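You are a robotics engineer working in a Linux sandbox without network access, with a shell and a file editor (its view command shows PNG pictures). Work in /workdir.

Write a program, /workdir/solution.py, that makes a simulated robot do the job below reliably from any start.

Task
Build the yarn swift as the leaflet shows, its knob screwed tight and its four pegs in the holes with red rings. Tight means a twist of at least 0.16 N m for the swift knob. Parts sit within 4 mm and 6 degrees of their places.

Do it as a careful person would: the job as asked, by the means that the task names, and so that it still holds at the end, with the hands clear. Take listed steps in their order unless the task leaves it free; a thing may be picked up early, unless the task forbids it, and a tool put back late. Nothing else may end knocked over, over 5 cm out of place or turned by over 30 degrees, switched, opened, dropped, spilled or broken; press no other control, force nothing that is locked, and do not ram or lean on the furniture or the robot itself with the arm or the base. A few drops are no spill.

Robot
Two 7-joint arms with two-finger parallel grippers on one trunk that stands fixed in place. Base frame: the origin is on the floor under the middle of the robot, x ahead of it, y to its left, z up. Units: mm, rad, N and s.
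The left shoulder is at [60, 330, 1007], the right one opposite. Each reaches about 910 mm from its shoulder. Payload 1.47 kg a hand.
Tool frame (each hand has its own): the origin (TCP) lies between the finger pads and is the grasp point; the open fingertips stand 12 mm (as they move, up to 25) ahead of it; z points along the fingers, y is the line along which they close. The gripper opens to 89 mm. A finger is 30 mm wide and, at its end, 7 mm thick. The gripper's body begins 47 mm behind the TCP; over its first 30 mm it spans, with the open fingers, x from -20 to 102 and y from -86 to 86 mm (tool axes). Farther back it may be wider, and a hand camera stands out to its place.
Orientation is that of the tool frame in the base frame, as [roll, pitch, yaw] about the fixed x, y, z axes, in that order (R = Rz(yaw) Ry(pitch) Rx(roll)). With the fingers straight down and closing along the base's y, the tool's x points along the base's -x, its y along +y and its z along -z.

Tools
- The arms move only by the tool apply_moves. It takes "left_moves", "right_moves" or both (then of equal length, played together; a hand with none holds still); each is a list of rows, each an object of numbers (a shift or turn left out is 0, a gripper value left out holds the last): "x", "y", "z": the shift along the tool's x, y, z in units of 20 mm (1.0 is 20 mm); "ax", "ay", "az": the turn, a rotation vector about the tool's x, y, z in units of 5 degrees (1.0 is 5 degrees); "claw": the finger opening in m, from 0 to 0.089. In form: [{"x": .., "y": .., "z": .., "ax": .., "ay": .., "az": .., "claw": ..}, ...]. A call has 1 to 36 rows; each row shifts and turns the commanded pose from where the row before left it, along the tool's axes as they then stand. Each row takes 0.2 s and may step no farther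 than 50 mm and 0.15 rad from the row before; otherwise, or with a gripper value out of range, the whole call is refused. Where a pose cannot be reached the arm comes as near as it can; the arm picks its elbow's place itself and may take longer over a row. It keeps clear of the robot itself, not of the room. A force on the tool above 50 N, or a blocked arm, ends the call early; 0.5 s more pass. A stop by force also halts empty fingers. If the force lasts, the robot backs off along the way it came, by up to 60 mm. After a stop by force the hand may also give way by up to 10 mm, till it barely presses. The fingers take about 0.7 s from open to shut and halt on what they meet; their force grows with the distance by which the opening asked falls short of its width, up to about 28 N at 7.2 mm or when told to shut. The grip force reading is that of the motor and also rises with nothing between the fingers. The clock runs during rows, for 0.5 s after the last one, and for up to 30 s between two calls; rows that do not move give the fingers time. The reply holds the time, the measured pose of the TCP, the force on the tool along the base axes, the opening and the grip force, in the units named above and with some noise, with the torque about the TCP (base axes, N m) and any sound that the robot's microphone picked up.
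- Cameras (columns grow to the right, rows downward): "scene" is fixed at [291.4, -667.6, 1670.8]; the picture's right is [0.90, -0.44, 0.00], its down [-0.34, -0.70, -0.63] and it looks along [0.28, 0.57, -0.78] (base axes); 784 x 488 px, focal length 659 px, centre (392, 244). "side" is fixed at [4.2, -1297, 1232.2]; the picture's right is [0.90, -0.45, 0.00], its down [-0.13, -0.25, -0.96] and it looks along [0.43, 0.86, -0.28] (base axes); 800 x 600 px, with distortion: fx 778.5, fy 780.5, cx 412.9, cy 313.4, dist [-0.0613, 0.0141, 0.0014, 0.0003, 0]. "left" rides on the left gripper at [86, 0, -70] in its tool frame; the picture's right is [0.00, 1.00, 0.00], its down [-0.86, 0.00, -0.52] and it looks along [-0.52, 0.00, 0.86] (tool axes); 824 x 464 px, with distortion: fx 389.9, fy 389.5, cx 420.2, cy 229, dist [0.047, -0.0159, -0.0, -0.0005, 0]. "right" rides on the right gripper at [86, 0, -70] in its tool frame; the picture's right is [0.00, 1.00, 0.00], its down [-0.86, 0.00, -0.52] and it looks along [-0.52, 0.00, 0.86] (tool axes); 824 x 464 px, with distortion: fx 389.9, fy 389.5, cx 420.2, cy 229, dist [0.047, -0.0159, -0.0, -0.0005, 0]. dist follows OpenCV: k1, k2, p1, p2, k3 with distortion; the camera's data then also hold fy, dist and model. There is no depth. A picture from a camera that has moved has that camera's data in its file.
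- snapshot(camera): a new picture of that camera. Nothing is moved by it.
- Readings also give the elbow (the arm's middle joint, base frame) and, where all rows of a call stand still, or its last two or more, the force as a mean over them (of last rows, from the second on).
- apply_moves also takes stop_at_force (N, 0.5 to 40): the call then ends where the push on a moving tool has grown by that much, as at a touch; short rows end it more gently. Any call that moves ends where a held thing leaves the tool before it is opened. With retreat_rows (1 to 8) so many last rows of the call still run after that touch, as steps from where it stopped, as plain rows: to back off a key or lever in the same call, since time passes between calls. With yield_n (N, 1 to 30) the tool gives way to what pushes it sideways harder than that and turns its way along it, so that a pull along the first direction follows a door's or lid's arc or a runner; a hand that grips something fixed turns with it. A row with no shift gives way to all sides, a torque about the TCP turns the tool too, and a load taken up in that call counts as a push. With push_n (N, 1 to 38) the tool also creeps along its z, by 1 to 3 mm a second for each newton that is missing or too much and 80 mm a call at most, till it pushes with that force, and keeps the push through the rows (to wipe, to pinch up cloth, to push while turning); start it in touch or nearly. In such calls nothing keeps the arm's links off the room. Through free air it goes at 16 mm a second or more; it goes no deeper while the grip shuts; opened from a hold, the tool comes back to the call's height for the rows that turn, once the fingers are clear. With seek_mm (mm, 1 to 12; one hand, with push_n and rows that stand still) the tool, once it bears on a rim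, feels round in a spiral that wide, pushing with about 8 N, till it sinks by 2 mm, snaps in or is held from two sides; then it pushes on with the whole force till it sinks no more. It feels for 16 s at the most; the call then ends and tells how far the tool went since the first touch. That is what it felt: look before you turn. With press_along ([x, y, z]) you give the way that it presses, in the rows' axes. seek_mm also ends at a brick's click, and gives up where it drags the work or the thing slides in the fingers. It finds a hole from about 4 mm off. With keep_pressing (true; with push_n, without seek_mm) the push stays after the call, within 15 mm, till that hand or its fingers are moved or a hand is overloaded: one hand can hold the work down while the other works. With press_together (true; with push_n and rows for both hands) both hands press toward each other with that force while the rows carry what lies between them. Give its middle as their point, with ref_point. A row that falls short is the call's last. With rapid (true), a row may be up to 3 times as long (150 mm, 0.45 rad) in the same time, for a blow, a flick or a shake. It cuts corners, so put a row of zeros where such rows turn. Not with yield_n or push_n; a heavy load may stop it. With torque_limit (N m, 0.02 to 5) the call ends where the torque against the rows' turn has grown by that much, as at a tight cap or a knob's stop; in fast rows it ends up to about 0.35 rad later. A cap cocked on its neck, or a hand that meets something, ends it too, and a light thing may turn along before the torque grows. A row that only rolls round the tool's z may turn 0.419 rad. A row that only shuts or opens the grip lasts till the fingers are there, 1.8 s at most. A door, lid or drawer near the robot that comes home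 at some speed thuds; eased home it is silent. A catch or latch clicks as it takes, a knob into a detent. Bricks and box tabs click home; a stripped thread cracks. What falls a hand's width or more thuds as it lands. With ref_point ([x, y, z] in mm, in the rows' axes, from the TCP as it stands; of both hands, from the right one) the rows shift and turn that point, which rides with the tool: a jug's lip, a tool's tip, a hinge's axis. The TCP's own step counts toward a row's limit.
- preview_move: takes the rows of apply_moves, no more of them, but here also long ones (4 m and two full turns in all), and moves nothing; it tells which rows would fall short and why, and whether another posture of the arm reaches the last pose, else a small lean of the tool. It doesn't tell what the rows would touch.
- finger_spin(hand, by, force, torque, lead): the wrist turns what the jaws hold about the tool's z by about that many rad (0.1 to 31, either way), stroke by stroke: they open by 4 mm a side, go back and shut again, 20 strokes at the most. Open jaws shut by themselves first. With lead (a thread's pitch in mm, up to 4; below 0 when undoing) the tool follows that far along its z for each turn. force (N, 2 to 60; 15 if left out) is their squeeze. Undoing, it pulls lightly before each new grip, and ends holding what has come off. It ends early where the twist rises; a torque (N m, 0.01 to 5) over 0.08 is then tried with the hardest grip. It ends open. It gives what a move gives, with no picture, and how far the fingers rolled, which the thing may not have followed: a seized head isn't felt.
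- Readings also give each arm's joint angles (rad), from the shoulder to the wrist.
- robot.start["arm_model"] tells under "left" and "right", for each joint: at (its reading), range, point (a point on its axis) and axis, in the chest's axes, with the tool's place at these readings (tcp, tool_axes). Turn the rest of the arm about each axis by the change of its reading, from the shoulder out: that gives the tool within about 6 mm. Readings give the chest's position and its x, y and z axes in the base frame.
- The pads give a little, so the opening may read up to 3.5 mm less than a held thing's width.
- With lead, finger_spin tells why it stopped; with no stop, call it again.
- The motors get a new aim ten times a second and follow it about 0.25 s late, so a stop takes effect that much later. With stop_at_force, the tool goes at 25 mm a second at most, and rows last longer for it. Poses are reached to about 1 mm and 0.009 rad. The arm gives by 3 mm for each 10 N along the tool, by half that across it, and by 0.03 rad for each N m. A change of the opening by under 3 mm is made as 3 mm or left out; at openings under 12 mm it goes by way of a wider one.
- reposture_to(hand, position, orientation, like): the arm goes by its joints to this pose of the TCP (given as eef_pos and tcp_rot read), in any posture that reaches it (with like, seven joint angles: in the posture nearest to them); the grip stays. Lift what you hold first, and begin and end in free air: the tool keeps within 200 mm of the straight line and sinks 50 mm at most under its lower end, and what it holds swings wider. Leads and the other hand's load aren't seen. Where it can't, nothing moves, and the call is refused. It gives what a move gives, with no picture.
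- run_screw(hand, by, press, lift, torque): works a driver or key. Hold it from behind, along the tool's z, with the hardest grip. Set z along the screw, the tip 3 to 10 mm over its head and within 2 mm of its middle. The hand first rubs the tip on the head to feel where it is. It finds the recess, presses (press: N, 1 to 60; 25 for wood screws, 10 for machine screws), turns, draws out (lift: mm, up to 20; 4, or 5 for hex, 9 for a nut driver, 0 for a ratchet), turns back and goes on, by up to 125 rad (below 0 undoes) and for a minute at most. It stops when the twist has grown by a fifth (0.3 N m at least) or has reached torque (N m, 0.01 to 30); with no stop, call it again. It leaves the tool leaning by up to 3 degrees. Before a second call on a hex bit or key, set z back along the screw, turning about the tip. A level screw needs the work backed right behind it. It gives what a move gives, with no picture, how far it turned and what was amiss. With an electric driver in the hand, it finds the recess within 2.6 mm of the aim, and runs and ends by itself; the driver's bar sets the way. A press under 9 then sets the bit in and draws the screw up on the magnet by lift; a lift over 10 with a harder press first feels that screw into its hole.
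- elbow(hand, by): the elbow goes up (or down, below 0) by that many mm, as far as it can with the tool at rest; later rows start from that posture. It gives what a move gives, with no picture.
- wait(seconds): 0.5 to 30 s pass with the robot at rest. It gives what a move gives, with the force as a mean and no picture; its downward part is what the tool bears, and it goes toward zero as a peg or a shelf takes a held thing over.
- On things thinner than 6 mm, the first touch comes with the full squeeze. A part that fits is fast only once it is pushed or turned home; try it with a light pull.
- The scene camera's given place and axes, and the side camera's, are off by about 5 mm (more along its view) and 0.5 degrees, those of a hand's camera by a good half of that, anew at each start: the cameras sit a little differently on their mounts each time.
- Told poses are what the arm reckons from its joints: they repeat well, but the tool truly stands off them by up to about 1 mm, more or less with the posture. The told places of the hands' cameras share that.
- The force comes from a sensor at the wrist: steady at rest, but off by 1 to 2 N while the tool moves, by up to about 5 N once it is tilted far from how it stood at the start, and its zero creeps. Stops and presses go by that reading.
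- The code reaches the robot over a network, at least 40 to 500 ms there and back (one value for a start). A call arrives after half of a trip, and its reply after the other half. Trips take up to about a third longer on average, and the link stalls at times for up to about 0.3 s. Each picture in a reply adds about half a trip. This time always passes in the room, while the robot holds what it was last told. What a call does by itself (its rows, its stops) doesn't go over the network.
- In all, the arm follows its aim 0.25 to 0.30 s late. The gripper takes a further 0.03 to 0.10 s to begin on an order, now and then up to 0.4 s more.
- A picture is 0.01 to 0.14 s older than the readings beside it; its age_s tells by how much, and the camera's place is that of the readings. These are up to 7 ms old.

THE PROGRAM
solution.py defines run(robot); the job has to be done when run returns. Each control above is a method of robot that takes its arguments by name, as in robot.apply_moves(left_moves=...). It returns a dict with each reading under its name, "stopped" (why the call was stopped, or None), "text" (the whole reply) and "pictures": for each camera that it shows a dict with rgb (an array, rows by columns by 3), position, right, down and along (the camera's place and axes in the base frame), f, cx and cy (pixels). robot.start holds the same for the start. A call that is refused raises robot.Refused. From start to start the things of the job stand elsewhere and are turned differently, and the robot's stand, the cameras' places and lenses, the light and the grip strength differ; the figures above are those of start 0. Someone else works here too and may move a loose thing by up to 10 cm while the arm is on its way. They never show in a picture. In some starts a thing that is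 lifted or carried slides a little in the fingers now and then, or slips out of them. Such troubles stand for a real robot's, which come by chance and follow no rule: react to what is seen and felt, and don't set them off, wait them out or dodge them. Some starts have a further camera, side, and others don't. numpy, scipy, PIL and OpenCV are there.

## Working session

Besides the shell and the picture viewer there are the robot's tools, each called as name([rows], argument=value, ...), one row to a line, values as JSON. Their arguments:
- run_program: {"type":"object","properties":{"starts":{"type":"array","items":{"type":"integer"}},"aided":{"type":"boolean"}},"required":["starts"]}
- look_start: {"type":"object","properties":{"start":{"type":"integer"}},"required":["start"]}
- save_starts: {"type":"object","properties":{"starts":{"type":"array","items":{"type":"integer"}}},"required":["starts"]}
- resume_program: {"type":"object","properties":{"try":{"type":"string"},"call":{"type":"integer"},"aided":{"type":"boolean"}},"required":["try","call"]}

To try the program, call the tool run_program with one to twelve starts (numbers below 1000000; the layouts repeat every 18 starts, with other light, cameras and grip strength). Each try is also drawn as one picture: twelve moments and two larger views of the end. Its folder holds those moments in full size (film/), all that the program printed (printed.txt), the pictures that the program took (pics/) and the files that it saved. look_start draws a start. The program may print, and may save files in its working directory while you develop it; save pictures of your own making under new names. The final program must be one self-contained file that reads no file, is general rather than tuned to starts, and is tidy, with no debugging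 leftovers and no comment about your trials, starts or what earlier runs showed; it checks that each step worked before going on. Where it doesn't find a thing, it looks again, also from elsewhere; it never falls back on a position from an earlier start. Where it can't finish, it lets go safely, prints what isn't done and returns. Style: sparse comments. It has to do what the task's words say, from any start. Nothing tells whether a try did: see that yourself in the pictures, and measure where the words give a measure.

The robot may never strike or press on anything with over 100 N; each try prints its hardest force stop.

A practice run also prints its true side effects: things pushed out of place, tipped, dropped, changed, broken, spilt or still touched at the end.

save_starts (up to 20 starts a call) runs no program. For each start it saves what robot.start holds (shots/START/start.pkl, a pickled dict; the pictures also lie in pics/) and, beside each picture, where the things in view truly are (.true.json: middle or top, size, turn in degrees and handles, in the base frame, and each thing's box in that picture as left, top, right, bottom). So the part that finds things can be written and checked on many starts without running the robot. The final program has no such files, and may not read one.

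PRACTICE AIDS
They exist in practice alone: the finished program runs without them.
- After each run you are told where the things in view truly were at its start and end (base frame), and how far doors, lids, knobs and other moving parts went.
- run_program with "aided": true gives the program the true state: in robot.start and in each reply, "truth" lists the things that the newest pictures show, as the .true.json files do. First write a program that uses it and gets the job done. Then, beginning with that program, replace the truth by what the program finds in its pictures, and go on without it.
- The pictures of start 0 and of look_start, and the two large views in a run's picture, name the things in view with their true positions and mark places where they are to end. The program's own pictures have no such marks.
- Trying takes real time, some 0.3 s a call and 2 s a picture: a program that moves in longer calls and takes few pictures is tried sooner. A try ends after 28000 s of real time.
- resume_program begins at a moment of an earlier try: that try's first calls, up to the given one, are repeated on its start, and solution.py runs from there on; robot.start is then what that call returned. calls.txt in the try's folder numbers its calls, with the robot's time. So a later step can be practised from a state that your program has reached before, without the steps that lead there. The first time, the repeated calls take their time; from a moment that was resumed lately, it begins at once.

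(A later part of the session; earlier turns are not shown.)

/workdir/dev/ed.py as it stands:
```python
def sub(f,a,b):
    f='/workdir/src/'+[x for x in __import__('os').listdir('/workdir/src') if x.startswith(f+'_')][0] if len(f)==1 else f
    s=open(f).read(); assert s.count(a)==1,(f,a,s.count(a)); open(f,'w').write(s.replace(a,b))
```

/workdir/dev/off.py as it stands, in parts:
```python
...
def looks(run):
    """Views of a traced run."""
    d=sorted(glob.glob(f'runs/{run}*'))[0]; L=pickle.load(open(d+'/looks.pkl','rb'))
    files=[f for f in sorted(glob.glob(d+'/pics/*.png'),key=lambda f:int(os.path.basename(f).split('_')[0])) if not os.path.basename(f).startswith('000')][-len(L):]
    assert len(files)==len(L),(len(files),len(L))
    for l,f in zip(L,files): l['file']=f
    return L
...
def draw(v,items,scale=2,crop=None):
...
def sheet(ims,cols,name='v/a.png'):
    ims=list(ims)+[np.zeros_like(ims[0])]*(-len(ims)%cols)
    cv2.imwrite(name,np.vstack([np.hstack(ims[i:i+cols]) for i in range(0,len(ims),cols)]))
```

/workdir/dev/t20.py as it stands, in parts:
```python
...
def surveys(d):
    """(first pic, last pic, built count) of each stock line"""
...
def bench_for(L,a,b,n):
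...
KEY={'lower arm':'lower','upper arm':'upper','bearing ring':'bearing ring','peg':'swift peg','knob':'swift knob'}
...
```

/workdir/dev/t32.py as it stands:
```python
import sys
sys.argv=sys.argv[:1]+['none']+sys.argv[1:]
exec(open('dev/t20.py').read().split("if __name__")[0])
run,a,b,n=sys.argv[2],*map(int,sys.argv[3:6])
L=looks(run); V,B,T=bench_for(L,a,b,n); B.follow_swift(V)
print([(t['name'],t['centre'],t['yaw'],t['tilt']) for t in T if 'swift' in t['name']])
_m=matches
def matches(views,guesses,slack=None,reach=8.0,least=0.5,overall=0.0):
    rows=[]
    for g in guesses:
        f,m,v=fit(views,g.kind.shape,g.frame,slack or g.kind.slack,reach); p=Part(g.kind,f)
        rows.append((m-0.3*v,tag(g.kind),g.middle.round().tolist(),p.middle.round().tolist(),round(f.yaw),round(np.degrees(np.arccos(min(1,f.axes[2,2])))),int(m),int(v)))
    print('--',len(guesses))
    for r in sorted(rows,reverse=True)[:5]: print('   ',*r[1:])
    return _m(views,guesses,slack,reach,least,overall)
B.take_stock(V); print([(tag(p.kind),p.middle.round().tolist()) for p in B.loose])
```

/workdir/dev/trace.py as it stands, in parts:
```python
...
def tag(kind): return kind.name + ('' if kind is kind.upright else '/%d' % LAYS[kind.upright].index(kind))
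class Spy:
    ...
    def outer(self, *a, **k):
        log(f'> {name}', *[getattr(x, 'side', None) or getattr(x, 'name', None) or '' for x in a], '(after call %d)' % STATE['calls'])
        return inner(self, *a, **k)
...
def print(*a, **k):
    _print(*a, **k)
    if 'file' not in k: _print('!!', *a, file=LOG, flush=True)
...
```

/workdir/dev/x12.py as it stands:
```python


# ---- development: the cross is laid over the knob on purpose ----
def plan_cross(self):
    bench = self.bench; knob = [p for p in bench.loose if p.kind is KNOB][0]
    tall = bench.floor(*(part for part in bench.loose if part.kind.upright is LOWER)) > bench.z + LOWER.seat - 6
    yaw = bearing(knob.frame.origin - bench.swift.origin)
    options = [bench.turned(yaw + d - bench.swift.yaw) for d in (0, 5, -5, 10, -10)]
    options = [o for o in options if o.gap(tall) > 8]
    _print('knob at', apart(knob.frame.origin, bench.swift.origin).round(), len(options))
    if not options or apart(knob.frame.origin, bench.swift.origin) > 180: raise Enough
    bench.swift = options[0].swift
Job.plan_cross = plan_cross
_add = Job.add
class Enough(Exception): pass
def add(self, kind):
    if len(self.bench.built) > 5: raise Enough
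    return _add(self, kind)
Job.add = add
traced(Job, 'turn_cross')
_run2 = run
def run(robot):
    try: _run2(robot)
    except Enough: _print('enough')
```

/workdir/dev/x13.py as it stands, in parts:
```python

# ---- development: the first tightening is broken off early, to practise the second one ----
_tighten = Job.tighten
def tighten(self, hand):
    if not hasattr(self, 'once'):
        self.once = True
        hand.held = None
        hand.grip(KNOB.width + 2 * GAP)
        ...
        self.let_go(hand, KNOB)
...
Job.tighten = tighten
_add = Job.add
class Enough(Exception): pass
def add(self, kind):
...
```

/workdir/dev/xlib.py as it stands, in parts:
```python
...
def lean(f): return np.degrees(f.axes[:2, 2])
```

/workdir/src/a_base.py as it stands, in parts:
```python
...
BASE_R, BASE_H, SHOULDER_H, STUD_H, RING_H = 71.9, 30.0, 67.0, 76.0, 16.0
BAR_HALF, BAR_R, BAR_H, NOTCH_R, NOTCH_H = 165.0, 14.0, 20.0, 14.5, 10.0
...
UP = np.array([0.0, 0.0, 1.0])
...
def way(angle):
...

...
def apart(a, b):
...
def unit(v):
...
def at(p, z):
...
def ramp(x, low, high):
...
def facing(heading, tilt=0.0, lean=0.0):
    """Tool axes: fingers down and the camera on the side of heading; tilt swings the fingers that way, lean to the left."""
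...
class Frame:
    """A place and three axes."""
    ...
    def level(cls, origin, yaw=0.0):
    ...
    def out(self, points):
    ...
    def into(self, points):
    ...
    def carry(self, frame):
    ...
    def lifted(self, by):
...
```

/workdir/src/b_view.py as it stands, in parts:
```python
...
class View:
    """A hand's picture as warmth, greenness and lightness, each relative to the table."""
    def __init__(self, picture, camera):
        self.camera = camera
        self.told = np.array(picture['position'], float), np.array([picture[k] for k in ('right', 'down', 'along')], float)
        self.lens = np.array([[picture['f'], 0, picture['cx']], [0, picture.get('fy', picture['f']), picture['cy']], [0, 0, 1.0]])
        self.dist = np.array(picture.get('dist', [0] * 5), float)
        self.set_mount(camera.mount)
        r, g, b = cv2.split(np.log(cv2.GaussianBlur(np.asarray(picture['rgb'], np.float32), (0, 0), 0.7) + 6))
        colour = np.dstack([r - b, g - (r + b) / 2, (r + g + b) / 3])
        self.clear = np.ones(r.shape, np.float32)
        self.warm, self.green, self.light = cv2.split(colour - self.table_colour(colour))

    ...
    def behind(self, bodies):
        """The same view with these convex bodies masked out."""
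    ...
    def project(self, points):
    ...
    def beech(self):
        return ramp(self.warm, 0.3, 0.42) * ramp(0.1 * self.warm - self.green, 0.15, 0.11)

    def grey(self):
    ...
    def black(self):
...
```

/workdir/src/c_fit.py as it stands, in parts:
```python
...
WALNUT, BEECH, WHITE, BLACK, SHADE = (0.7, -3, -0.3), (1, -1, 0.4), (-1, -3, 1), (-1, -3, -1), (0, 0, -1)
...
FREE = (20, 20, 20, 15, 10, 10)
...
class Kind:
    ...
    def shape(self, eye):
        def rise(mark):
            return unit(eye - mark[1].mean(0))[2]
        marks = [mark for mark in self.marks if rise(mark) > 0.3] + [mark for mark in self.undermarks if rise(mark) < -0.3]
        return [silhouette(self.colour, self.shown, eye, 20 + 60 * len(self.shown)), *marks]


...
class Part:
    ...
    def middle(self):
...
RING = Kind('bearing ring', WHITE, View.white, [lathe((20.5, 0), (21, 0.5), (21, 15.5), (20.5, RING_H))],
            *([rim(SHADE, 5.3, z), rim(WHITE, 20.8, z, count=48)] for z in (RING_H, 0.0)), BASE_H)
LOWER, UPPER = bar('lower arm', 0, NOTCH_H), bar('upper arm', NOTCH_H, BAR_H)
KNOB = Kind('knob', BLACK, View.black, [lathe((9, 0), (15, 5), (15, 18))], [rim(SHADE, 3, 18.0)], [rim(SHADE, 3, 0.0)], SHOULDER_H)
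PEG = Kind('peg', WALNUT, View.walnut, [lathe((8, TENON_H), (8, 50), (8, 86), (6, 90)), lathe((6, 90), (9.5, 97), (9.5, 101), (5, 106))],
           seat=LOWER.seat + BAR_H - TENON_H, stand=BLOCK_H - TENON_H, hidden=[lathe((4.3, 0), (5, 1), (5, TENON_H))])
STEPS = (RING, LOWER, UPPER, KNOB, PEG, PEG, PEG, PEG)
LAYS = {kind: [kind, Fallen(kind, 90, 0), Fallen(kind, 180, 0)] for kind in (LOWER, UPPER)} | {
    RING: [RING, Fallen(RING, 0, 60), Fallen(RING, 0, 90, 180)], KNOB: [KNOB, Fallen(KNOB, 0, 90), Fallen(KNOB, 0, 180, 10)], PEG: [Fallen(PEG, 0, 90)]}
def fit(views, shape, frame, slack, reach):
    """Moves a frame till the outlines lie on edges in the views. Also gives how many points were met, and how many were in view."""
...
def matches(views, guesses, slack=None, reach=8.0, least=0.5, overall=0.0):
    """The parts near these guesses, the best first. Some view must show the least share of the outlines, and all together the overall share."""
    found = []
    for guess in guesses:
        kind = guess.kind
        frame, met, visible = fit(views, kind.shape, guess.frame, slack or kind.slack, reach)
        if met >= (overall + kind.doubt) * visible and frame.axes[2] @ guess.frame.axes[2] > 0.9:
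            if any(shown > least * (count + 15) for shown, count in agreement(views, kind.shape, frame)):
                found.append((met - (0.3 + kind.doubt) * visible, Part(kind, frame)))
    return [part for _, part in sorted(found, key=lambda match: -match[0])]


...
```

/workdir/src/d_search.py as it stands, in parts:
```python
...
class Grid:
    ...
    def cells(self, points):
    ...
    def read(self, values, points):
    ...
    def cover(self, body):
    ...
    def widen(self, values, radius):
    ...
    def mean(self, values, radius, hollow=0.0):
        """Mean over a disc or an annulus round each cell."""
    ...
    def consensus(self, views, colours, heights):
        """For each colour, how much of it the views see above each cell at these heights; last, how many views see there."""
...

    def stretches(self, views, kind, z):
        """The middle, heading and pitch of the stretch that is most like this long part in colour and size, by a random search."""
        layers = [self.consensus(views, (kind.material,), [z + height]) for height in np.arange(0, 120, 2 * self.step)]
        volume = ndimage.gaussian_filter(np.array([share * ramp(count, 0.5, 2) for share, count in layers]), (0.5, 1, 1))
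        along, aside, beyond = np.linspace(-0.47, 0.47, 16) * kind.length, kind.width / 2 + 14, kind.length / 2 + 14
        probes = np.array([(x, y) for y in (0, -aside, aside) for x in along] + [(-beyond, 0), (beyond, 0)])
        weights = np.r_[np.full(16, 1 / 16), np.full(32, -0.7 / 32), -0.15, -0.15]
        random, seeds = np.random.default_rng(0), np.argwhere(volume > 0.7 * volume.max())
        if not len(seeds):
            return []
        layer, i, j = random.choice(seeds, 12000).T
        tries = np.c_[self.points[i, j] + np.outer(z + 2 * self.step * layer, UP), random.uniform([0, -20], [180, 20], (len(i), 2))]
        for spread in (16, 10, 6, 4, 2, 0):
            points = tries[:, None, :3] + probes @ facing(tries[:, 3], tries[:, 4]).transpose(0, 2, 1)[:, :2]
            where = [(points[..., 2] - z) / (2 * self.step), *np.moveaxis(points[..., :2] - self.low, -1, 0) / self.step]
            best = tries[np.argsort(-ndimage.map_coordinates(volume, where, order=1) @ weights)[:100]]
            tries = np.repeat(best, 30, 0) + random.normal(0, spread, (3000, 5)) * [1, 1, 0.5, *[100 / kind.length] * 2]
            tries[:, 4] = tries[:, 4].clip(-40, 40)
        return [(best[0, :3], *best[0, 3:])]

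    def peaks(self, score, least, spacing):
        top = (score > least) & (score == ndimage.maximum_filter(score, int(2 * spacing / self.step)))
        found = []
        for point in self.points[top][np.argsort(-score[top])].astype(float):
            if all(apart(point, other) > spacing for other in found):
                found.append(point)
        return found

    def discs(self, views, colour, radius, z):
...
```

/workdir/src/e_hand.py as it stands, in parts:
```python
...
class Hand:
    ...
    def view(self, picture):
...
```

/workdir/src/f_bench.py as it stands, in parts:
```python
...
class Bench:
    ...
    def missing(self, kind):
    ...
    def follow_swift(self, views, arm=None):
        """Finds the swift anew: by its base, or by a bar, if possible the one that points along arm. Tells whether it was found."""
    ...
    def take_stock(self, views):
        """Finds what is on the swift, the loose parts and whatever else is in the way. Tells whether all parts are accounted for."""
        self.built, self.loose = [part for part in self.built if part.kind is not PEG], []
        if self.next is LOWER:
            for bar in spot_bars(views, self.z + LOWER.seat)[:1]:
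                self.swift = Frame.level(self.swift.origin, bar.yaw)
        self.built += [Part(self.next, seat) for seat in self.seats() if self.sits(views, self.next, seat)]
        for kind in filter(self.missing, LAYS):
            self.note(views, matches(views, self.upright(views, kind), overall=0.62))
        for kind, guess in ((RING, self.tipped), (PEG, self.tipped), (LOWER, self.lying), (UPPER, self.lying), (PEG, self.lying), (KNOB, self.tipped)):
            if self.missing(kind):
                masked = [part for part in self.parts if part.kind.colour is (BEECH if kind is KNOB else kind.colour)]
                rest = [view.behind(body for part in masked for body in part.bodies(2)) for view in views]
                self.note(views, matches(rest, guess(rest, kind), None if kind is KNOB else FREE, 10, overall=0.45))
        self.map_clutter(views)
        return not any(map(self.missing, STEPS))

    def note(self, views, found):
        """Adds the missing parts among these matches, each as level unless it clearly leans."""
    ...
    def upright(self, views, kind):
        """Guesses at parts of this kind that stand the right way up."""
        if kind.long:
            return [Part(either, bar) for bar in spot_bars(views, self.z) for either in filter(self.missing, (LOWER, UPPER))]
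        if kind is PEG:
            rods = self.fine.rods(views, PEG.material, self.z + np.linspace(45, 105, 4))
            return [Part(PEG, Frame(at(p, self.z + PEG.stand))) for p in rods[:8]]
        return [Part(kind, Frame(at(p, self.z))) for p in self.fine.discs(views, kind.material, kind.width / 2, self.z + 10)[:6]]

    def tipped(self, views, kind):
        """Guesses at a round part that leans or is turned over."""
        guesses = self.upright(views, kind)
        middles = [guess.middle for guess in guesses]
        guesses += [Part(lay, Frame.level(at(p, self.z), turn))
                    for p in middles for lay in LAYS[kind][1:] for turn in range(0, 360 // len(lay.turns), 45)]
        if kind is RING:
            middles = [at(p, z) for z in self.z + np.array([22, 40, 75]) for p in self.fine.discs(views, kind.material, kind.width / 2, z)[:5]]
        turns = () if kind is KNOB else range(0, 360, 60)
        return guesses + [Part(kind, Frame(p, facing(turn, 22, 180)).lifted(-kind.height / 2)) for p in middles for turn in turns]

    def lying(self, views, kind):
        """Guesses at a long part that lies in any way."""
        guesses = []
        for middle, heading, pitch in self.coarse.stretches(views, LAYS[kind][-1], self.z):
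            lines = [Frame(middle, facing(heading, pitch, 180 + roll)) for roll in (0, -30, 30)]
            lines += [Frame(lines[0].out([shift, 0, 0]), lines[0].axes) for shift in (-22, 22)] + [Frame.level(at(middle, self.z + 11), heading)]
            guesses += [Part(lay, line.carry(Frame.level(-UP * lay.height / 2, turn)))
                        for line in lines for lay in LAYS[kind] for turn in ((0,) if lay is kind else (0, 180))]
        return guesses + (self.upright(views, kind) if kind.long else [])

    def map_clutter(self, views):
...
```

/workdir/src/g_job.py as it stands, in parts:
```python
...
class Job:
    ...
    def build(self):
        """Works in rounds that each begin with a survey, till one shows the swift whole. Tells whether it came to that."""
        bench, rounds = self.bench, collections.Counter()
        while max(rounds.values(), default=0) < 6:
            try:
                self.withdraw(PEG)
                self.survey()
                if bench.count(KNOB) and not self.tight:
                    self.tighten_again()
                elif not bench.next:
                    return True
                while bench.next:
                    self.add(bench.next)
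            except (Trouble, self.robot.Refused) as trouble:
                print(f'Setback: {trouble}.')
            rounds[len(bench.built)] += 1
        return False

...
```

View /workdir/v/a.png

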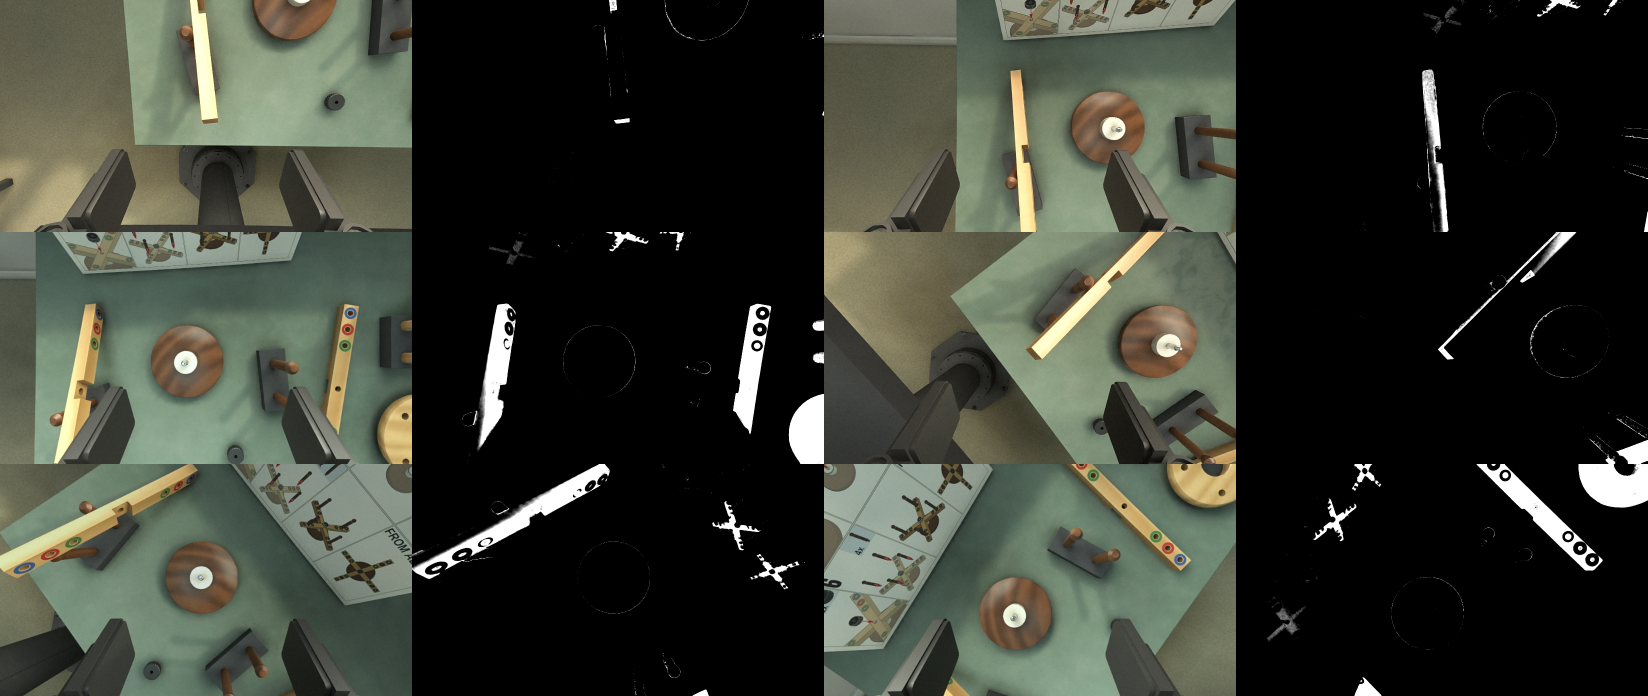

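```bash
cd /workdir && python3 - <<'E'
exec(open('dev/ed.py').read())
sub('b','''        self.clear = np.ones(r.shape, np.float32)
''','''        self.clear, self.glare = np.ones(r.shape, np.float32), ramp(np.exp(r) - 6, 244, 252)
''')
sub('b','''        return ramp(self.warm, 0.3, 0.42) * ramp(0.1 * self.warm - self.green, 0.15, 0.11)
''','''        return np.maximum(ramp(self.warm, 0.3, 0.42), self.glare) * ramp(0.1 * self.warm - self.green, 0.15, 0.11)
''')
sub('f','''        for kind, guess in ((RING, self.tipped), (PEG, self.tipped), (LOWER, self.lying), (UPPER, self.lying), (PEG, self.lying), (KNOB, self.tipped)):
            if self.missing(kind):
                masked = [part for part in self.parts if part.kind.colour is (BEECH if kind is KNOB else kind.colour)]
                rest = [view.behind(body for part in masked for body in part.bodies(2)) for view in views]
''','''        searches = ((RING, self.tipped, None), (PEG, self.tipped, WALNUT), (LOWER, self.lying, BEECH), (UPPER, self.lying, BEECH),
                    (PEG, self.lying, WALNUT), (KNOB, self.resting, BEECH), (KNOB, self.perched, None))
        for kind, guess, masked in searches:
            if self.missing(kind):
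                bodies = [body for part in self.parts if part.kind.colour is masked for body in part.bodies(2)]
                rest = [view.behind(bodies) for view in views]
''')
sub('f','''    def tipped(self, views, kind):
        """Guesses at a round part that leans or is turned over."""
        guesses = self.upright(views, kind)
        middles = [guess.middle for guess in guesses]
        guesses += [Part(lay, Frame.level(at(p, self.z), turn))
                    for p in middles for lay in LAYS[kind][1:] for turn in range(0, 360 // len(lay.turns), 45)]
        if kind is RING:
            middles = [at(p, z) for z in self.z + np.array([22, 40, 75]) for p in self.fine.discs(views, kind.material, kind.width / 2, z)[:5]]
        turns = () if kind is KNOB else range(0, 360, 60)
        return guesses + [Part(kind, Frame(p, facing(turn, 22, 180)).lifted(-kind.height / 2)) for p in middles for turn in turns]
''','''    def spots(self, views, kind, height):
        """Where a small round part shows with its underside this high above the table."""
        return [at(p, self.z + height) for p in self.fine.discs(views, kind.material, kind.width / 2, self.z + height + 10)[:6]]

    def resting(self, views, kind, height=0.0):
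        """Guesses at a small round part on any of its sides."""
        return [Part(lay, Frame.level(p, turn))
                for p in self.spots(views, kind, height) for lay in LAYS[kind] for turn in range(0, 360 // len(lay.turns), 45)]

    def perched(self, views, kind):
        """Guesses at a small round part that has landed on the base or the cross."""
        return [guess for height in (BASE_H, LOWER.seat + BAR_H) for guess in self.resting(views, kind, height)
                if 10 < apart(guess.middle, self.swift.origin) < BAR_HALF]

    def tipped(self, views, kind):
        """Guesses at a ring or a peg that may lean."""
        if kind is PEG:
            guesses = self.upright(views, kind)
            middles = [guess.middle for guess in guesses]
        else:
            guesses = self.resting(views, kind)
            middles = [p + UP * 10 for height in (12, 30, 65) for p in self.spots(views, kind, height)]
        leaning = [Frame(p, facing(turn, 22, 180)).lifted(-kind.height / 2) for p in middles for turn in range(0, 360, 60)]
        return guesses + [Part(kind, frame) for frame in leaning]
''')
sub('f','''        return [Part(kind, Frame(at(p, self.z))) for p in self.fine.discs(views, kind.material, kind.width / 2, self.z + 10)[:6]]
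''','''        return [Part(kind, Frame(p)) for p in self.spots(views, kind, 0)]
''')
E
python3 dev/t32.py 047_start10 26 32 2 2>&1 | tail -13 | cut -c1-300; python3 dev/t32.py 047_start10 26 38 2 2>&1 | tail -13 | cut -c1-300; python3 dev/t32.py 047_start10 26 44 2 2>&1 | tail -13 | cut -c1-300
```

```text
-- 30
    lower arm/1 [638.0, 59.0, 789.0] [643.0, 58.0, 795.0] 7 25 497 830
    lower arm/1 [638.0, 59.0, 789.0] [641.0, 58.0, 796.0] 7 25 490 834
    lower arm/1 [659.0, 62.0, 783.0] [657.0, 60.0, 789.0] 7 25 455 799
    lower arm/1 [659.0, 62.0, 783.0] [658.0, 60.0, 788.0] -173 25 435 801
    lower arm/1 [638.0, 59.0, 789.0] [629.0, 58.0, 793.0] 7 21 279 843
-- 12
    peg/0 [874.0, -144.0, 792.0] [876.0, -146.0, 791.0] 120 45 59 201
    peg/0 [883.0, -159.0, 777.0] [891.0, -162.0, 763.0] -56 39 50 204
    peg/0 [865.0, -130.0, 806.0] [872.0, -136.0, 797.0] 114 53 54 218
    peg/0 [883.0, -159.0, 777.0] [892.0, -165.0, 761.0] 125 96 49 203
    peg/0 [874.0, -144.0, 792.0] [875.0, -143.0, 786.0] 121 46 51 216
[('upper arm', [619.0, -400.0, 731.0]), ('knob', [488.0, -202.0, 729.0]), ('peg', [605.0, -281.0, 783.0]), ('peg', [669.0, -275.0, 783.0]), ('lower arm/1', [641.0, 58.0, 796.0])]
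-- 30
    lower arm/1 [744.0, -606.0, 766.0] [748.0, -601.0, 804.0] 128 38 86 177
    lower arm/2 [744.0, -606.0, 766.0] [757.0, -617.0, 766.0] 130 19 89 267
    lower arm/1 [732.0, -589.0, 775.0] [748.0, -599.0, 817.0] 130 9 60 174
    lower arm/1 [732.0, -589.0, 775.0] [748.0, -603.0, 805.0] -49 16 59 178
    lower arm/1 [732.0, -589.0, 775.0] [745.0, -595.0, 805.0] -50 14 60 187
-- 12
    peg/0 [873.0, -142.0, 790.0] [870.0, -141.0, 795.0] -48 42 105 402
    peg/0 [873.0, -142.0, 790.0] [876.0, -144.0, 785.0] 123 40 107 423
    peg/0 [883.0, -156.0, 775.0] [890.0, -161.0, 765.0] -56 47 103 411
    peg/0 [873.0, -142.0, 790.0] [876.0, -144.0, 784.0] 122 47 107 428
    peg/0 [873.0, -142.0, 790.0] [876.0, -143.0, 783.0] 122 34 105 430
[('upper arm', [619.0, -399.0, 731.0]), ('knob', [488.0, -202.0, 729.0]), ('peg', [669.0, -275.0, 783.0]), ('peg', [605.0, -281.0, 783.0]), ('lower arm/1', [748.0, -601.0, 804.0])]
-- 30
    lower arm/1 [731.0, -590.0, 775.0] [746.0, -600.0, 798.0] -50 16 86 245
    lower arm/1 [731.0, -590.0, 775.0] [749.0, -600.0, 817.0] 131 10 78 221
    lower arm/1 [743.0, -606.0, 766.0] [767.0, -623.0, 805.0] -49 4 68 200
    lower arm/1 [719.0, -574.0, 784.0] [742.0, -608.0, 839.0] 126 9 71 212
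    lower arm/1 [731.0, -590.0, 775.0] [752.0, -604.0, 826.0] -49 8 73 219
-- 12
    peg/0 [542.0, -667.0, 753.0] [537.0, -664.0, 754.0] -98 50 75 162
    peg/0 [537.0, -684.0, 739.0] [534.0, -694.0, 721.0] -97 42 71 162
    peg/0 [542.0, -667.0, 753.0] [537.0, -665.0, 754.0] -98 53 67 161
    peg/0 [542.0, -667.0, 753.0] [534.0, -684.0, 729.0] 80 55 65 166
    peg/0 [537.0, -684.0, 739.0] [536.0, -674.0, 748.0] 81 43 62 156
[('upper arm', [619.0, -400.0, 731.0]), ('knob', [488.0, -202.0, 729.0]), ('peg', [605.0, -281.0, 783.0]), ('peg', [669.0, -275.0, 783.0])]
```

```bash
cd /workdir && cat > dev/t34.py <<'E'
import sys
sys.argv=sys.argv[:1]+['none']+sys.argv[1:]
exec(open('dev/t20.py').read().split("if __name__")[0])
L=looks('047_start10'); V,B,T=bench_for(L,26,32,2); B.follow_swift(V); B.take_stock(V)
p=[p for p in B.loose if p.kind.upright is LOWER][0]
for s in range(-40,41,8):
    f,m,v=fit(V,p.kind.shape,Frame(p.frame.out([s,0,0]),p.frame.axes),FREE,10); q=Part(p.kind,f)
    print(s,q.middle.round(),(p.frame.into(f.origin)).round(1),m,v)
ims=[draw(v,[(p.kind.shape,p.frame)],1) for v in V[:6]]; sheet(ims,2)
E
python3 dev/t34.py
```

```text
-40 [603.  54. 813.] [-42.1   0.    0. ] 440 816
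-32 [613.  55. 809.] [-30.9   0.    0. ] 474 834
-24 [629.  57. 802.] [-13.3   0.1   0.1] 734 843
-16 [629.  57. 802.] [-13.3   0.1   0.1] 733 843
-8 [629.  57. 802.] [-13.3   0.1   0.1] 736 844
0 [638.  58. 797.] [-3.6  0.   0. ] 511 843
8 [644.  59. 795.] [ 3.3 -0.   0. ] 488 825
16 [653.  60. 790.] [13.3 -0.  -0. ] 458 798
24 [658.  60. 788.] [19.  -0.  -0.1] 447 800
32 [670.  62. 783.] [32.2  0.  -0. ] 422 792
40 [677.  63. 779.] [40.2  0.1 -0. ] 425 793
```

```bash
cd /workdir && python3 - <<'E'
exec(open('dev/ed.py').read())
sub('f','''        """Guesses at a long part that lies in any way."""
''','''        """Guesses at a long part that lies in any way: the best rough matches, shifted along themselves."""
''')
sub('f','''            lines += [Frame(lines[0].out([shift, 0, 0]), lines[0].axes) for shift in (-22, 22)] + [Frame.level(at(middle, self.z + 11), heading)]
''','''            lines.append(Frame.level(at(middle, self.z + 11), heading))
''')
sub('f','''        return guesses + (self.upright(views, kind) if kind.long else [])
''','''        guesses = [Part(part.kind, part.frame.carry(Frame([share * part.kind.length, 0, 0])))
                   for part in matches(views, guesses, FREE, 10, 0.3)[:4] for share in np.linspace(-0.12, 0.12, 5)]
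        return guesses + (self.upright(views, kind) if kind.long else [])
''')
sub('c','''        if met >= (overall + kind.doubt) * visible and''','''        if met >= (overall + kind.doubt) * (visible + kind.length / 4) and''')
s=open('src/d_search.py').read()
a=s.index('    def stretches('); b=s.index('    def peaks(')
s=s[:a]+'''    def stretches(self, views, kind, z):
        """The middle, heading and pitch of the two stretches that are most like this long part in colour and size, by a random search."""
        layers = [self.consensus(views, (kind.material,), [z + height]) for height in np.arange(0, 120, 2 * self.step)]
        volume = ndimage.gaussian_filter(np.array([share * ramp(count, 0.5, 2) for share, count in layers]), (0.5, 1, 1))
        along, aside, beyond = np.linspace(-0.47, 0.47, 16) * kind.length, kind.width / 2 + 14, kind.length / 2 + 14
        probes = np.array([(x, y) for y in (0, -aside, aside) for x in along] + [(-beyond, 0), (beyond, 0)])
        weights = np.r_[np.full(16, 1 / 16), np.full(32, -0.7 / 32), -0.15, -0.15]
        random, found = np.random.default_rng(0), []
        while len(found) < 2 and volume.max() > 0:
            layer, i, j = random.choice(np.argwhere(volume > 0.7 * volume.max()), 12000).T
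            tries = np.c_[self.points[i, j] + np.outer(z + 2 * self.step * layer, UP), random.uniform([0, -20], [180, 20], (len(i), 2))]
            for spread in (16, 10, 6, 4, 2, 0):
                points = tries[:, None, :3] + probes @ facing(tries[:, 3], tries[:, 4]).transpose(0, 2, 1)[:, :2]
                where = [(points[..., 2] - z) / (2 * self.step), *np.moveaxis(points[..., :2] - self.low, -1, 0) / self.step]
                best = np.argsort(-ndimage.map_coordinates(volume, where, order=1) @ weights)[:100]
                tries = np.repeat(tries[best], 30, 0) + random.normal(0, spread, (3000, 5)) * [1, 1, 0.5, *[100 / kind.length] * 2]
                tries[:, 4] = tries[:, 4].clip(-40, 40)
            found.append((tries[0, :3], *tries[0, 3:]))
            volume[:, self.widen(self.cover(points[best[0]]), 40) > 0] = 0
        return found

'''+s[b:]
open('src/d_search.py','w').write(s)
E
for b in 32 38 44; do python3 dev/t32.py 047_start10 26 $b 2 2>&1 | tail -25 | cut -c1-300 | awk '/^--/{n=0} {n++} n<4 || /^\[/'; done
```

```text
-- 40
    lower arm/1 [638.0, 59.0, 789.0] [643.0, 58.0, 795.0] 7 25 497 830
    lower arm/1 [638.0, 59.0, 789.0] [641.0, 58.0, 796.0] 7 25 490 834
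-- 20
    lower arm/1 [623.0, 56.0, 804.0] [629.0, 57.0, 802.0] 7 25 735 844
    lower arm/1 [641.0, 58.0, 796.0] [638.0, 58.0, 797.0] 7 25 511 843
-- 16
    peg/0 [732.0, -408.0, 753.0] [725.0, -390.0, 769.0] -71 46 83 213
    peg/0 [732.0, -408.0, 753.0] [724.0, -390.0, 769.0] -70 59 83 213
-- 20
    peg/0 [721.0, -381.0, 778.0] [724.0, -390.0, 769.0] -69 53 87 218
    peg/0 [728.0, -398.0, 760.0] [724.0, -390.0, 769.0] -70 46 85 213
[('upper arm', [619.0, -400.0, 731.0]), ('knob', [488.0, -202.0, 729.0]), ('peg', [605.0, -281.0, 783.0]), ('peg', [669.0, -275.0, 783.0]), ('lower arm/1', [629.0, 57.0, 802.0])]
-- 40
    lower arm/1 [654.0, 61.0, 784.0] [652.0, 60.0, 791.0] -173 24 774 1392
    lower arm/1 [654.0, 61.0, 784.0] [652.0, 60.0, 791.0] -173 24 773 1392
-- 20
    lower arm/1 [634.0, 57.0, 800.0] [629.0, 57.0, 802.0] 7 24 1305 1508
    lower arm/1 [634.0, 57.0, 800.0] [629.0, 57.0, 802.0] -173 24 914 1435
-- 16
    peg/0 [728.0, -408.0, 753.0] [717.0, -394.0, 769.0] -56 49 182 419
    peg/0 [728.0, -408.0, 753.0] [717.0, -394.0, 769.0] -56 44 176 418
-- 20
    peg/0 [722.0, -401.0, 761.0] [717.0, -393.0, 769.0] -56 53 181 414
    peg/0 [717.0, -394.0, 769.0] [717.0, -394.0, 769.0] -56 45 178 416
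[('upper arm', [619.0, -399.0, 731.0]), ('knob', [488.0, -202.0, 729.0]), ('peg', [669.0, -275.0, 783.0]), ('peg', [605.0, -281.0, 783.0]), ('lower arm/1', [629.0, 57.0, 802.0])]
-- 40
    lower arm/1 [655.0, 61.0, 783.0] [653.0, 60.0, 791.0] 7 25 1110 2040
    lower arm/1 [655.0, 61.0, 783.0] [652.0, 60.0, 791.0] -173 25 1064 1953
-- 20
    lower arm/1 [635.0, 57.0, 799.0] [629.0, 57.0, 802.0] 7 25 1791 2097
    lower arm/1 [634.0, 57.0, 799.0] [629.0, 57.0, 802.0] -173 25 1281 1997
-- 16
    peg/0 [542.0, -667.0, 753.0] [537.0, -664.0, 754.0] -98 50 75 162
    peg/0 [542.0, -667.0, 753.0] [537.0, -665.0, 754.0] -98 53 67 161
-- 20
    peg/0 [534.0, -688.0, 725.0] [531.0, -704.0, 708.0] 80 48 80 166
    peg/0 [533.0, -692.0, 720.0] [531.0, -703.0, 710.0] 80 53 78 161
[('upper arm', [619.0, -400.0, 731.0]), ('knob', [488.0, -202.0, 729.0]), ('peg', [605.0, -281.0, 783.0]), ('peg', [669.0, -275.0, 783.0]), ('lower arm/1', [629.0, 57.0, 802.0])]
```

```bash
cd /workdir && python3 - <<'E'
exec(open('dev/ed.py').read())
sub('f','''        searches = ((RING, self.tipped, None), (PEG, self.tipped, WALNUT), (LOWER, self.lying, BEECH), (UPPER, self.lying, BEECH),
                    (PEG, self.lying, WALNUT), (KNOB, self.resting, BEECH), (KNOB, self.perched, None))
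''','''        bars, wood = (BEECH,), (BEECH, WALNUT)
        searches = ((RING, self.tipped, ()), (LOWER, self.lying, bars), (UPPER, self.lying, bars), (PEG, self.tipped, wood),
                    (PEG, self.lying, wood), (KNOB, self.resting, bars), (KNOB, self.perched, ()))
''')
sub('f','''part.kind.colour is masked for''','''part.kind.colour in masked for''')
sub('f','''                self.note(views, matches(rest, guess''','''                self.note(rest, matches(rest, guess''')
E
cat > dev/t35.py <<'E'
# like t20, but only the surveys in which something is not in its first lay, and terse
import sys
exec(open('dev/t20.py').read().split("if __name__")[0])
for run in sys.argv[1:]:
    for d in sorted(glob.glob(f'runs/{run}*')):
        L=looks(os.path.basename(d)); last=None
        for a,b,n in surveys(d):
            if not a or b-a>6 or n>5: continue
            V,B,T=bench_for(L,a,b,n)
            key=sorted((t['name'],tuple(np.round(np.array(t['centre'])/8))) for t in T if t['name'].startswith(('swift','lower','upper','bearing')))
            odd=[t for t in T if t['name'].startswith(('swift','lower','upper','bearing')) and (t['tilt']>3 and (t['name']!='bearing ring' or n<2) or t['name']=='swift knob' and t['centre'][2]>740 and n<5)]
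            if key==last or not odd: continue
            last=key; t0=time.time(); ok=B.follow_swift(V) and B.take_stock(V); notes=[]
            for p in B.loose:
                t=min((t for t in T if KEY[p.kind.name] in t['name']),key=lambda t:np.linalg.norm(t['centre']-p.middle),default=None)
                e=np.linalg.norm(t['centre']-p.middle) if t else 999; up=p.frame.axes@p.kind.lay.axes[:,2]; tilt=np.degrees(np.arccos(np.clip(up[2],-1,1)))
                dt=t and (min(abs(tilt-t['tilt']),abs(180-tilt-t['tilt'])) if p.kind.upright is RING else abs(tilt-t['tilt']))
                if e>4 or dt>8: notes.append(f"{tag(p.kind)} e={e:.0f} tilt {tilt:.0f}/{t and t['tilt']}"+(f" FALSE {p.middle.round()}" if e>15 else ''))
            miss=[k.name for k in set(STEPS) if B.missing(k)]
            print(os.path.basename(d),a,b,n,*(['MISSING',miss,[(t['name'],t['centre'],t['tilt']) for t in odd]] if miss else []),*notes,'%.0fs'%(time.time()-t0),flush=True)
E
(python3 dev/t35.py 047 043 042 041 > v/t35a.txt 2>&1 &) ; python3 dev/t35.py 036 037 038 039 040 044 045 046 > v/t35b.txt 2>&1; sleep 45; cat v/t35a.txt v/t35b.txt | awk 'NF>5' | cut -c1-260; cat v/t35a.txt v/t35b.txt | wc -l; pgrep -f t35
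```

```text
047_start4 93 99 5 peg/0 e=12 tilt 90/89 4s
047_start5 59 65 4 MISSING ['knob'] [('swift knob', [596.0, -74.0, 802.0], 90)] 3s
036_start3 52 58 5 MISSING ['peg'] [('swift peg', [607.0, 25.0, 729.0], 89), ('swift peg', [-103.0, 176.0, 55.0], 89)] 5s
036_start3 69 75 5 MISSING ['peg'] [('swift peg', [614.0, 24.0, 729.0], 89), ('swift peg', [-103.0, 176.0, 55.0], 89)] 5s
038_start6 30 36 4 MISSING ['knob'] [('swift knob', [971.0, 712.0, 16.0], 65)] 4s
038_start9 53 59 4 MISSING ['knob'] [('swift knob', [608.0, -57.0, 800.0], 46)] 4s
  File "/workdir/dev/t35.py", line 6, in <module>
  File "<string>", line 13, in looks
FileNotFoundError: [Errno 2] No such file or directory: 'runs/039_start74/looks.pkl'
40
14223
```

```bash
cd /workdir && python3 dev/t35.py 040 044 045 046 > v/t35b.txt 2>&1; while pgrep -f 'dev/t35.py 047' >/dev/null; do sleep 3; done; cat v/t35a.txt v/t35b.txt | awk 'NF>5' | cut -c1-260; cat v/t35a.txt v/t35b.txt | wc -l; python3 dev/t32.py 047_start5 59 65 4 2>&1 | tail -8 | cut -c1-200
```

```text
047_start4 93 99 5 peg/0 e=12 tilt 90/89 4s
047_start5 59 65 4 MISSING ['knob'] [('swift knob', [596.0, -74.0, 802.0], 90)] 3s
047_start9 112 118 5 peg/0 e=12 tilt 90/89 4s
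042_start11 58 64 4 MISSING ['knob'] [('swift knob', [1022.0, 728.0, 15.0], 90)] 4s
041_start10 42 48 2 MISSING ['peg'] [('lower swift arm', [714.0, 0.0, 751.0], 38), ('swift peg', [551.0, 268.0, 9.0], 89)] 10s
  File "/workdir/dev/t35.py", line 13, in <module>
    last=key; t0=time.time(); ok=B.follow_swift(V) and B.take_stock(V); notes=[]
  File "<string>", line 97, in take_stock
  File "<string>", line 161, in matches
  File "<string>", line 129, in fit
  File "<string>", line 82, in shape
  File "<string>", line 65, in shape
  File "<string>", line 41, in silhouette
    return umr_maximum(a, axis, None, out, keepdims, initial, where)
ValueError: zero-size array to reduction operation maximum which has no identity
040_start12 68 74 3 MISSING ['upper arm'] [('upper swift arm', [187.0, -228.0, 10.0], 180)] 4s
044_start85 40 46 3 upper arm/2 e=1 tilt 167/10 peg e=10 tilt 0/0 11s
68
-- 60
    knob/1 [701.0, -456.0, 735.0] [697.0, -454.0, 735.0] 87 0 69 184
    knob/1 [701.0, -456.0, 735.0] [700.0, -453.0, 735.0] -4 0 57 160
    knob/1 [623.0, -456.0, 735.0] [619.0, -455.0, 735.0] 171 0 81 240
    knob/1 [623.0, -456.0, 735.0] [618.0, -452.0, 735.0] -14 0 78 240
    knob/1 [701.0, -456.0, 735.0] [697.0, -455.0, 735.0] 95 0 61 184
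-- 0
[('peg', [612.0, 112.0, 783.0]), ('peg', [542.0, -223.0, 783.0]), ('peg', [550.0, 97.0, 783.0]), ('peg', [481.0, -204.0, 783.0])]
```

```bash
cd /workdir && python3 - <<'E'
exec(open('dev/ed.py').read())
sub('c','''        def rise(mark):
            return unit(eye - mark[1].mean(0))[2]
''','''        def rise(mark):
            return unit(eye - mark[1].mean(0))[2]
        if np.all((eye > self.points.min(0) - 1) & (eye < self.points.max(0) + 1)):
            return []
''')
E
cat > dev/t36.py <<'E'
import sys
sys.argv=sys.argv[:1]+['none']+sys.argv[1:]
exec(open('dev/t20.py').read().split("if __name__")[0])
ims=[]
for run,a,b in (('047_start5',59,65),('038_start9',53,59)):
    L=looks(run); V,B,T=bench_for(L,a,b,4); B.follow_swift(V); c=np.array([t['centre'] for t in T if t['name']=='swift knob'][0])
    print(np.round(B.spots(V,KNOB,66)))
    share,bare,count=B.fine.consensus(V,(View.black,View.bare),[B.z+76]); i,j=B.fine.cells(c)
    print((share[i-6:i+7:2,j-6:j+7:2]*10).astype(int),count[i,j])
    for v in V:
        u=v.project(c).round().astype(int)
        if 0<u[0]<824 and 0<u[1]<464:
            for im in (v.rgb[...,::-1],(np.dstack([v.black()*v.clear]*3)*255).astype(np.uint8)):
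                ims.append(cv2.resize(cv2.getRectSubPix(np.ascontiguousarray(im),(120,120),tuple(map(float,u))),None,fx=1.6,fy=1.6))
sheet(ims,8)
E
python3 dev/t36.py
```

```text
[[ 617. -498.  786.]
 [ 677. -495.  786.]
 [ 356.  -18.  786.]
 [ 356.   72.  786.]
 [ 356. -159.  786.]
 [ 785. -468.  786.]]
[[0 0 0 0 0 0 0]
 [0 1 6 3 3 0 0]
 [0 2 5 5 7 2 1]
 [0 2 2 3 5 3 1]
 [0 2 2 4 3 1 1]
 [0 0 2 5 5 1 1]
 [0 0 0 0 2 0 0]] 5.0
[[ 611.  -54.  787.]
 [ 617. -498.  787.]
 [ 362.  -18.  787.]
 [ 674. -495.  787.]
 [ 362. -159.  787.]
 [ 362.   75.  787.]]
[[ 0  0  0  0  0  0  0]
 [ 0  0  2  6  6  3  0]
 [ 1  4  7 10 10  8  5]
 [ 0  4  8 10 10 10  5]
 [ 0  2  9 10 10  9  0]
 [ 0  1  7  9 10  1  0]
 [ 0  0  0  0  0  0  0]] 6.0
```

View /workdir/v/a.png

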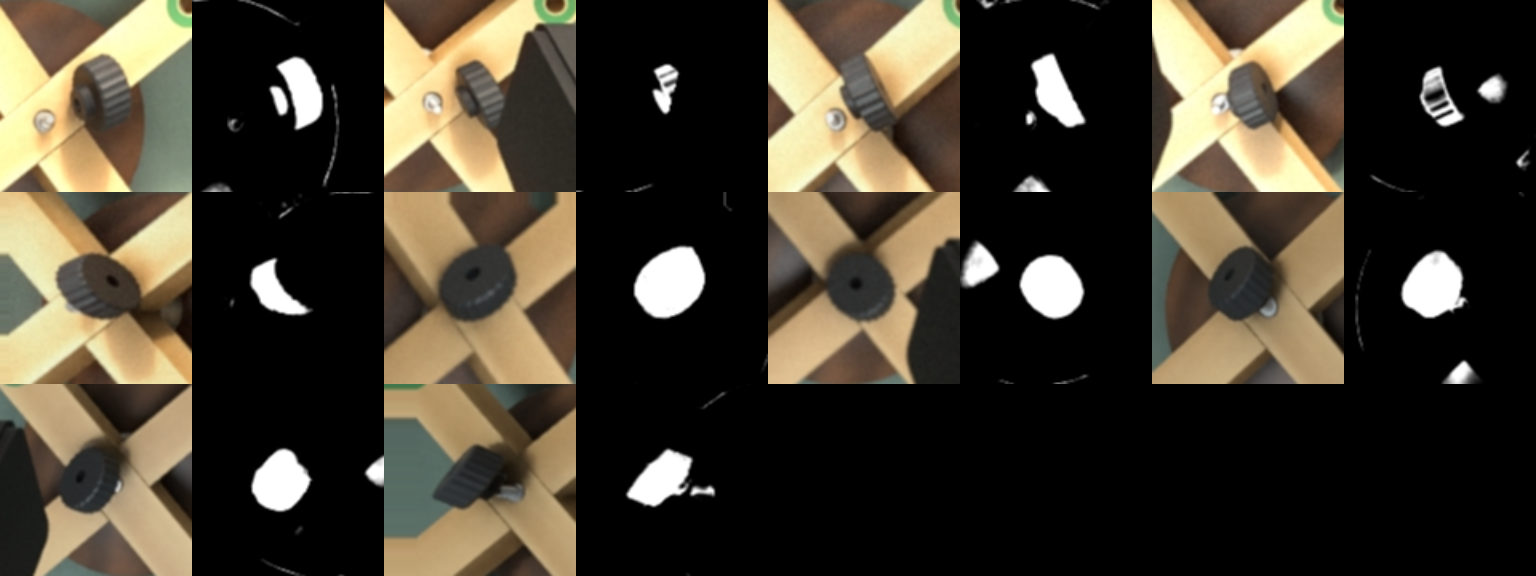

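```bash
cd /workdir && python3 - <<'E'
exec(open('dev/ed.py').read())
s=open('src/g_job.py').read()
s=s.replace("except (Trouble, self.robot.Refused) as trouble:","except Exception as trouble:")
s=s.replace('''"""Works in rounds that each begin with a survey, till one shows the swift whole. Tells whether it came to that."""''','''"""Works in rounds that begin with a survey and end at any failure, till a survey shows the swift whole. Tells whether one did."""''')
open('src/g_job.py','w').write(s)
for f in ('dev/x10.py','dev/x12.py','dev/x13.py'):
    s=open(f).read().replace('Enough(Exception)','Enough(BaseException)'); open(f,'w').write(s)
E
python3 dev/t35.py 045 046 2>&1 | cut -c1-200; dev/build.sh dev/trace.py
```

```text
(no output)
```

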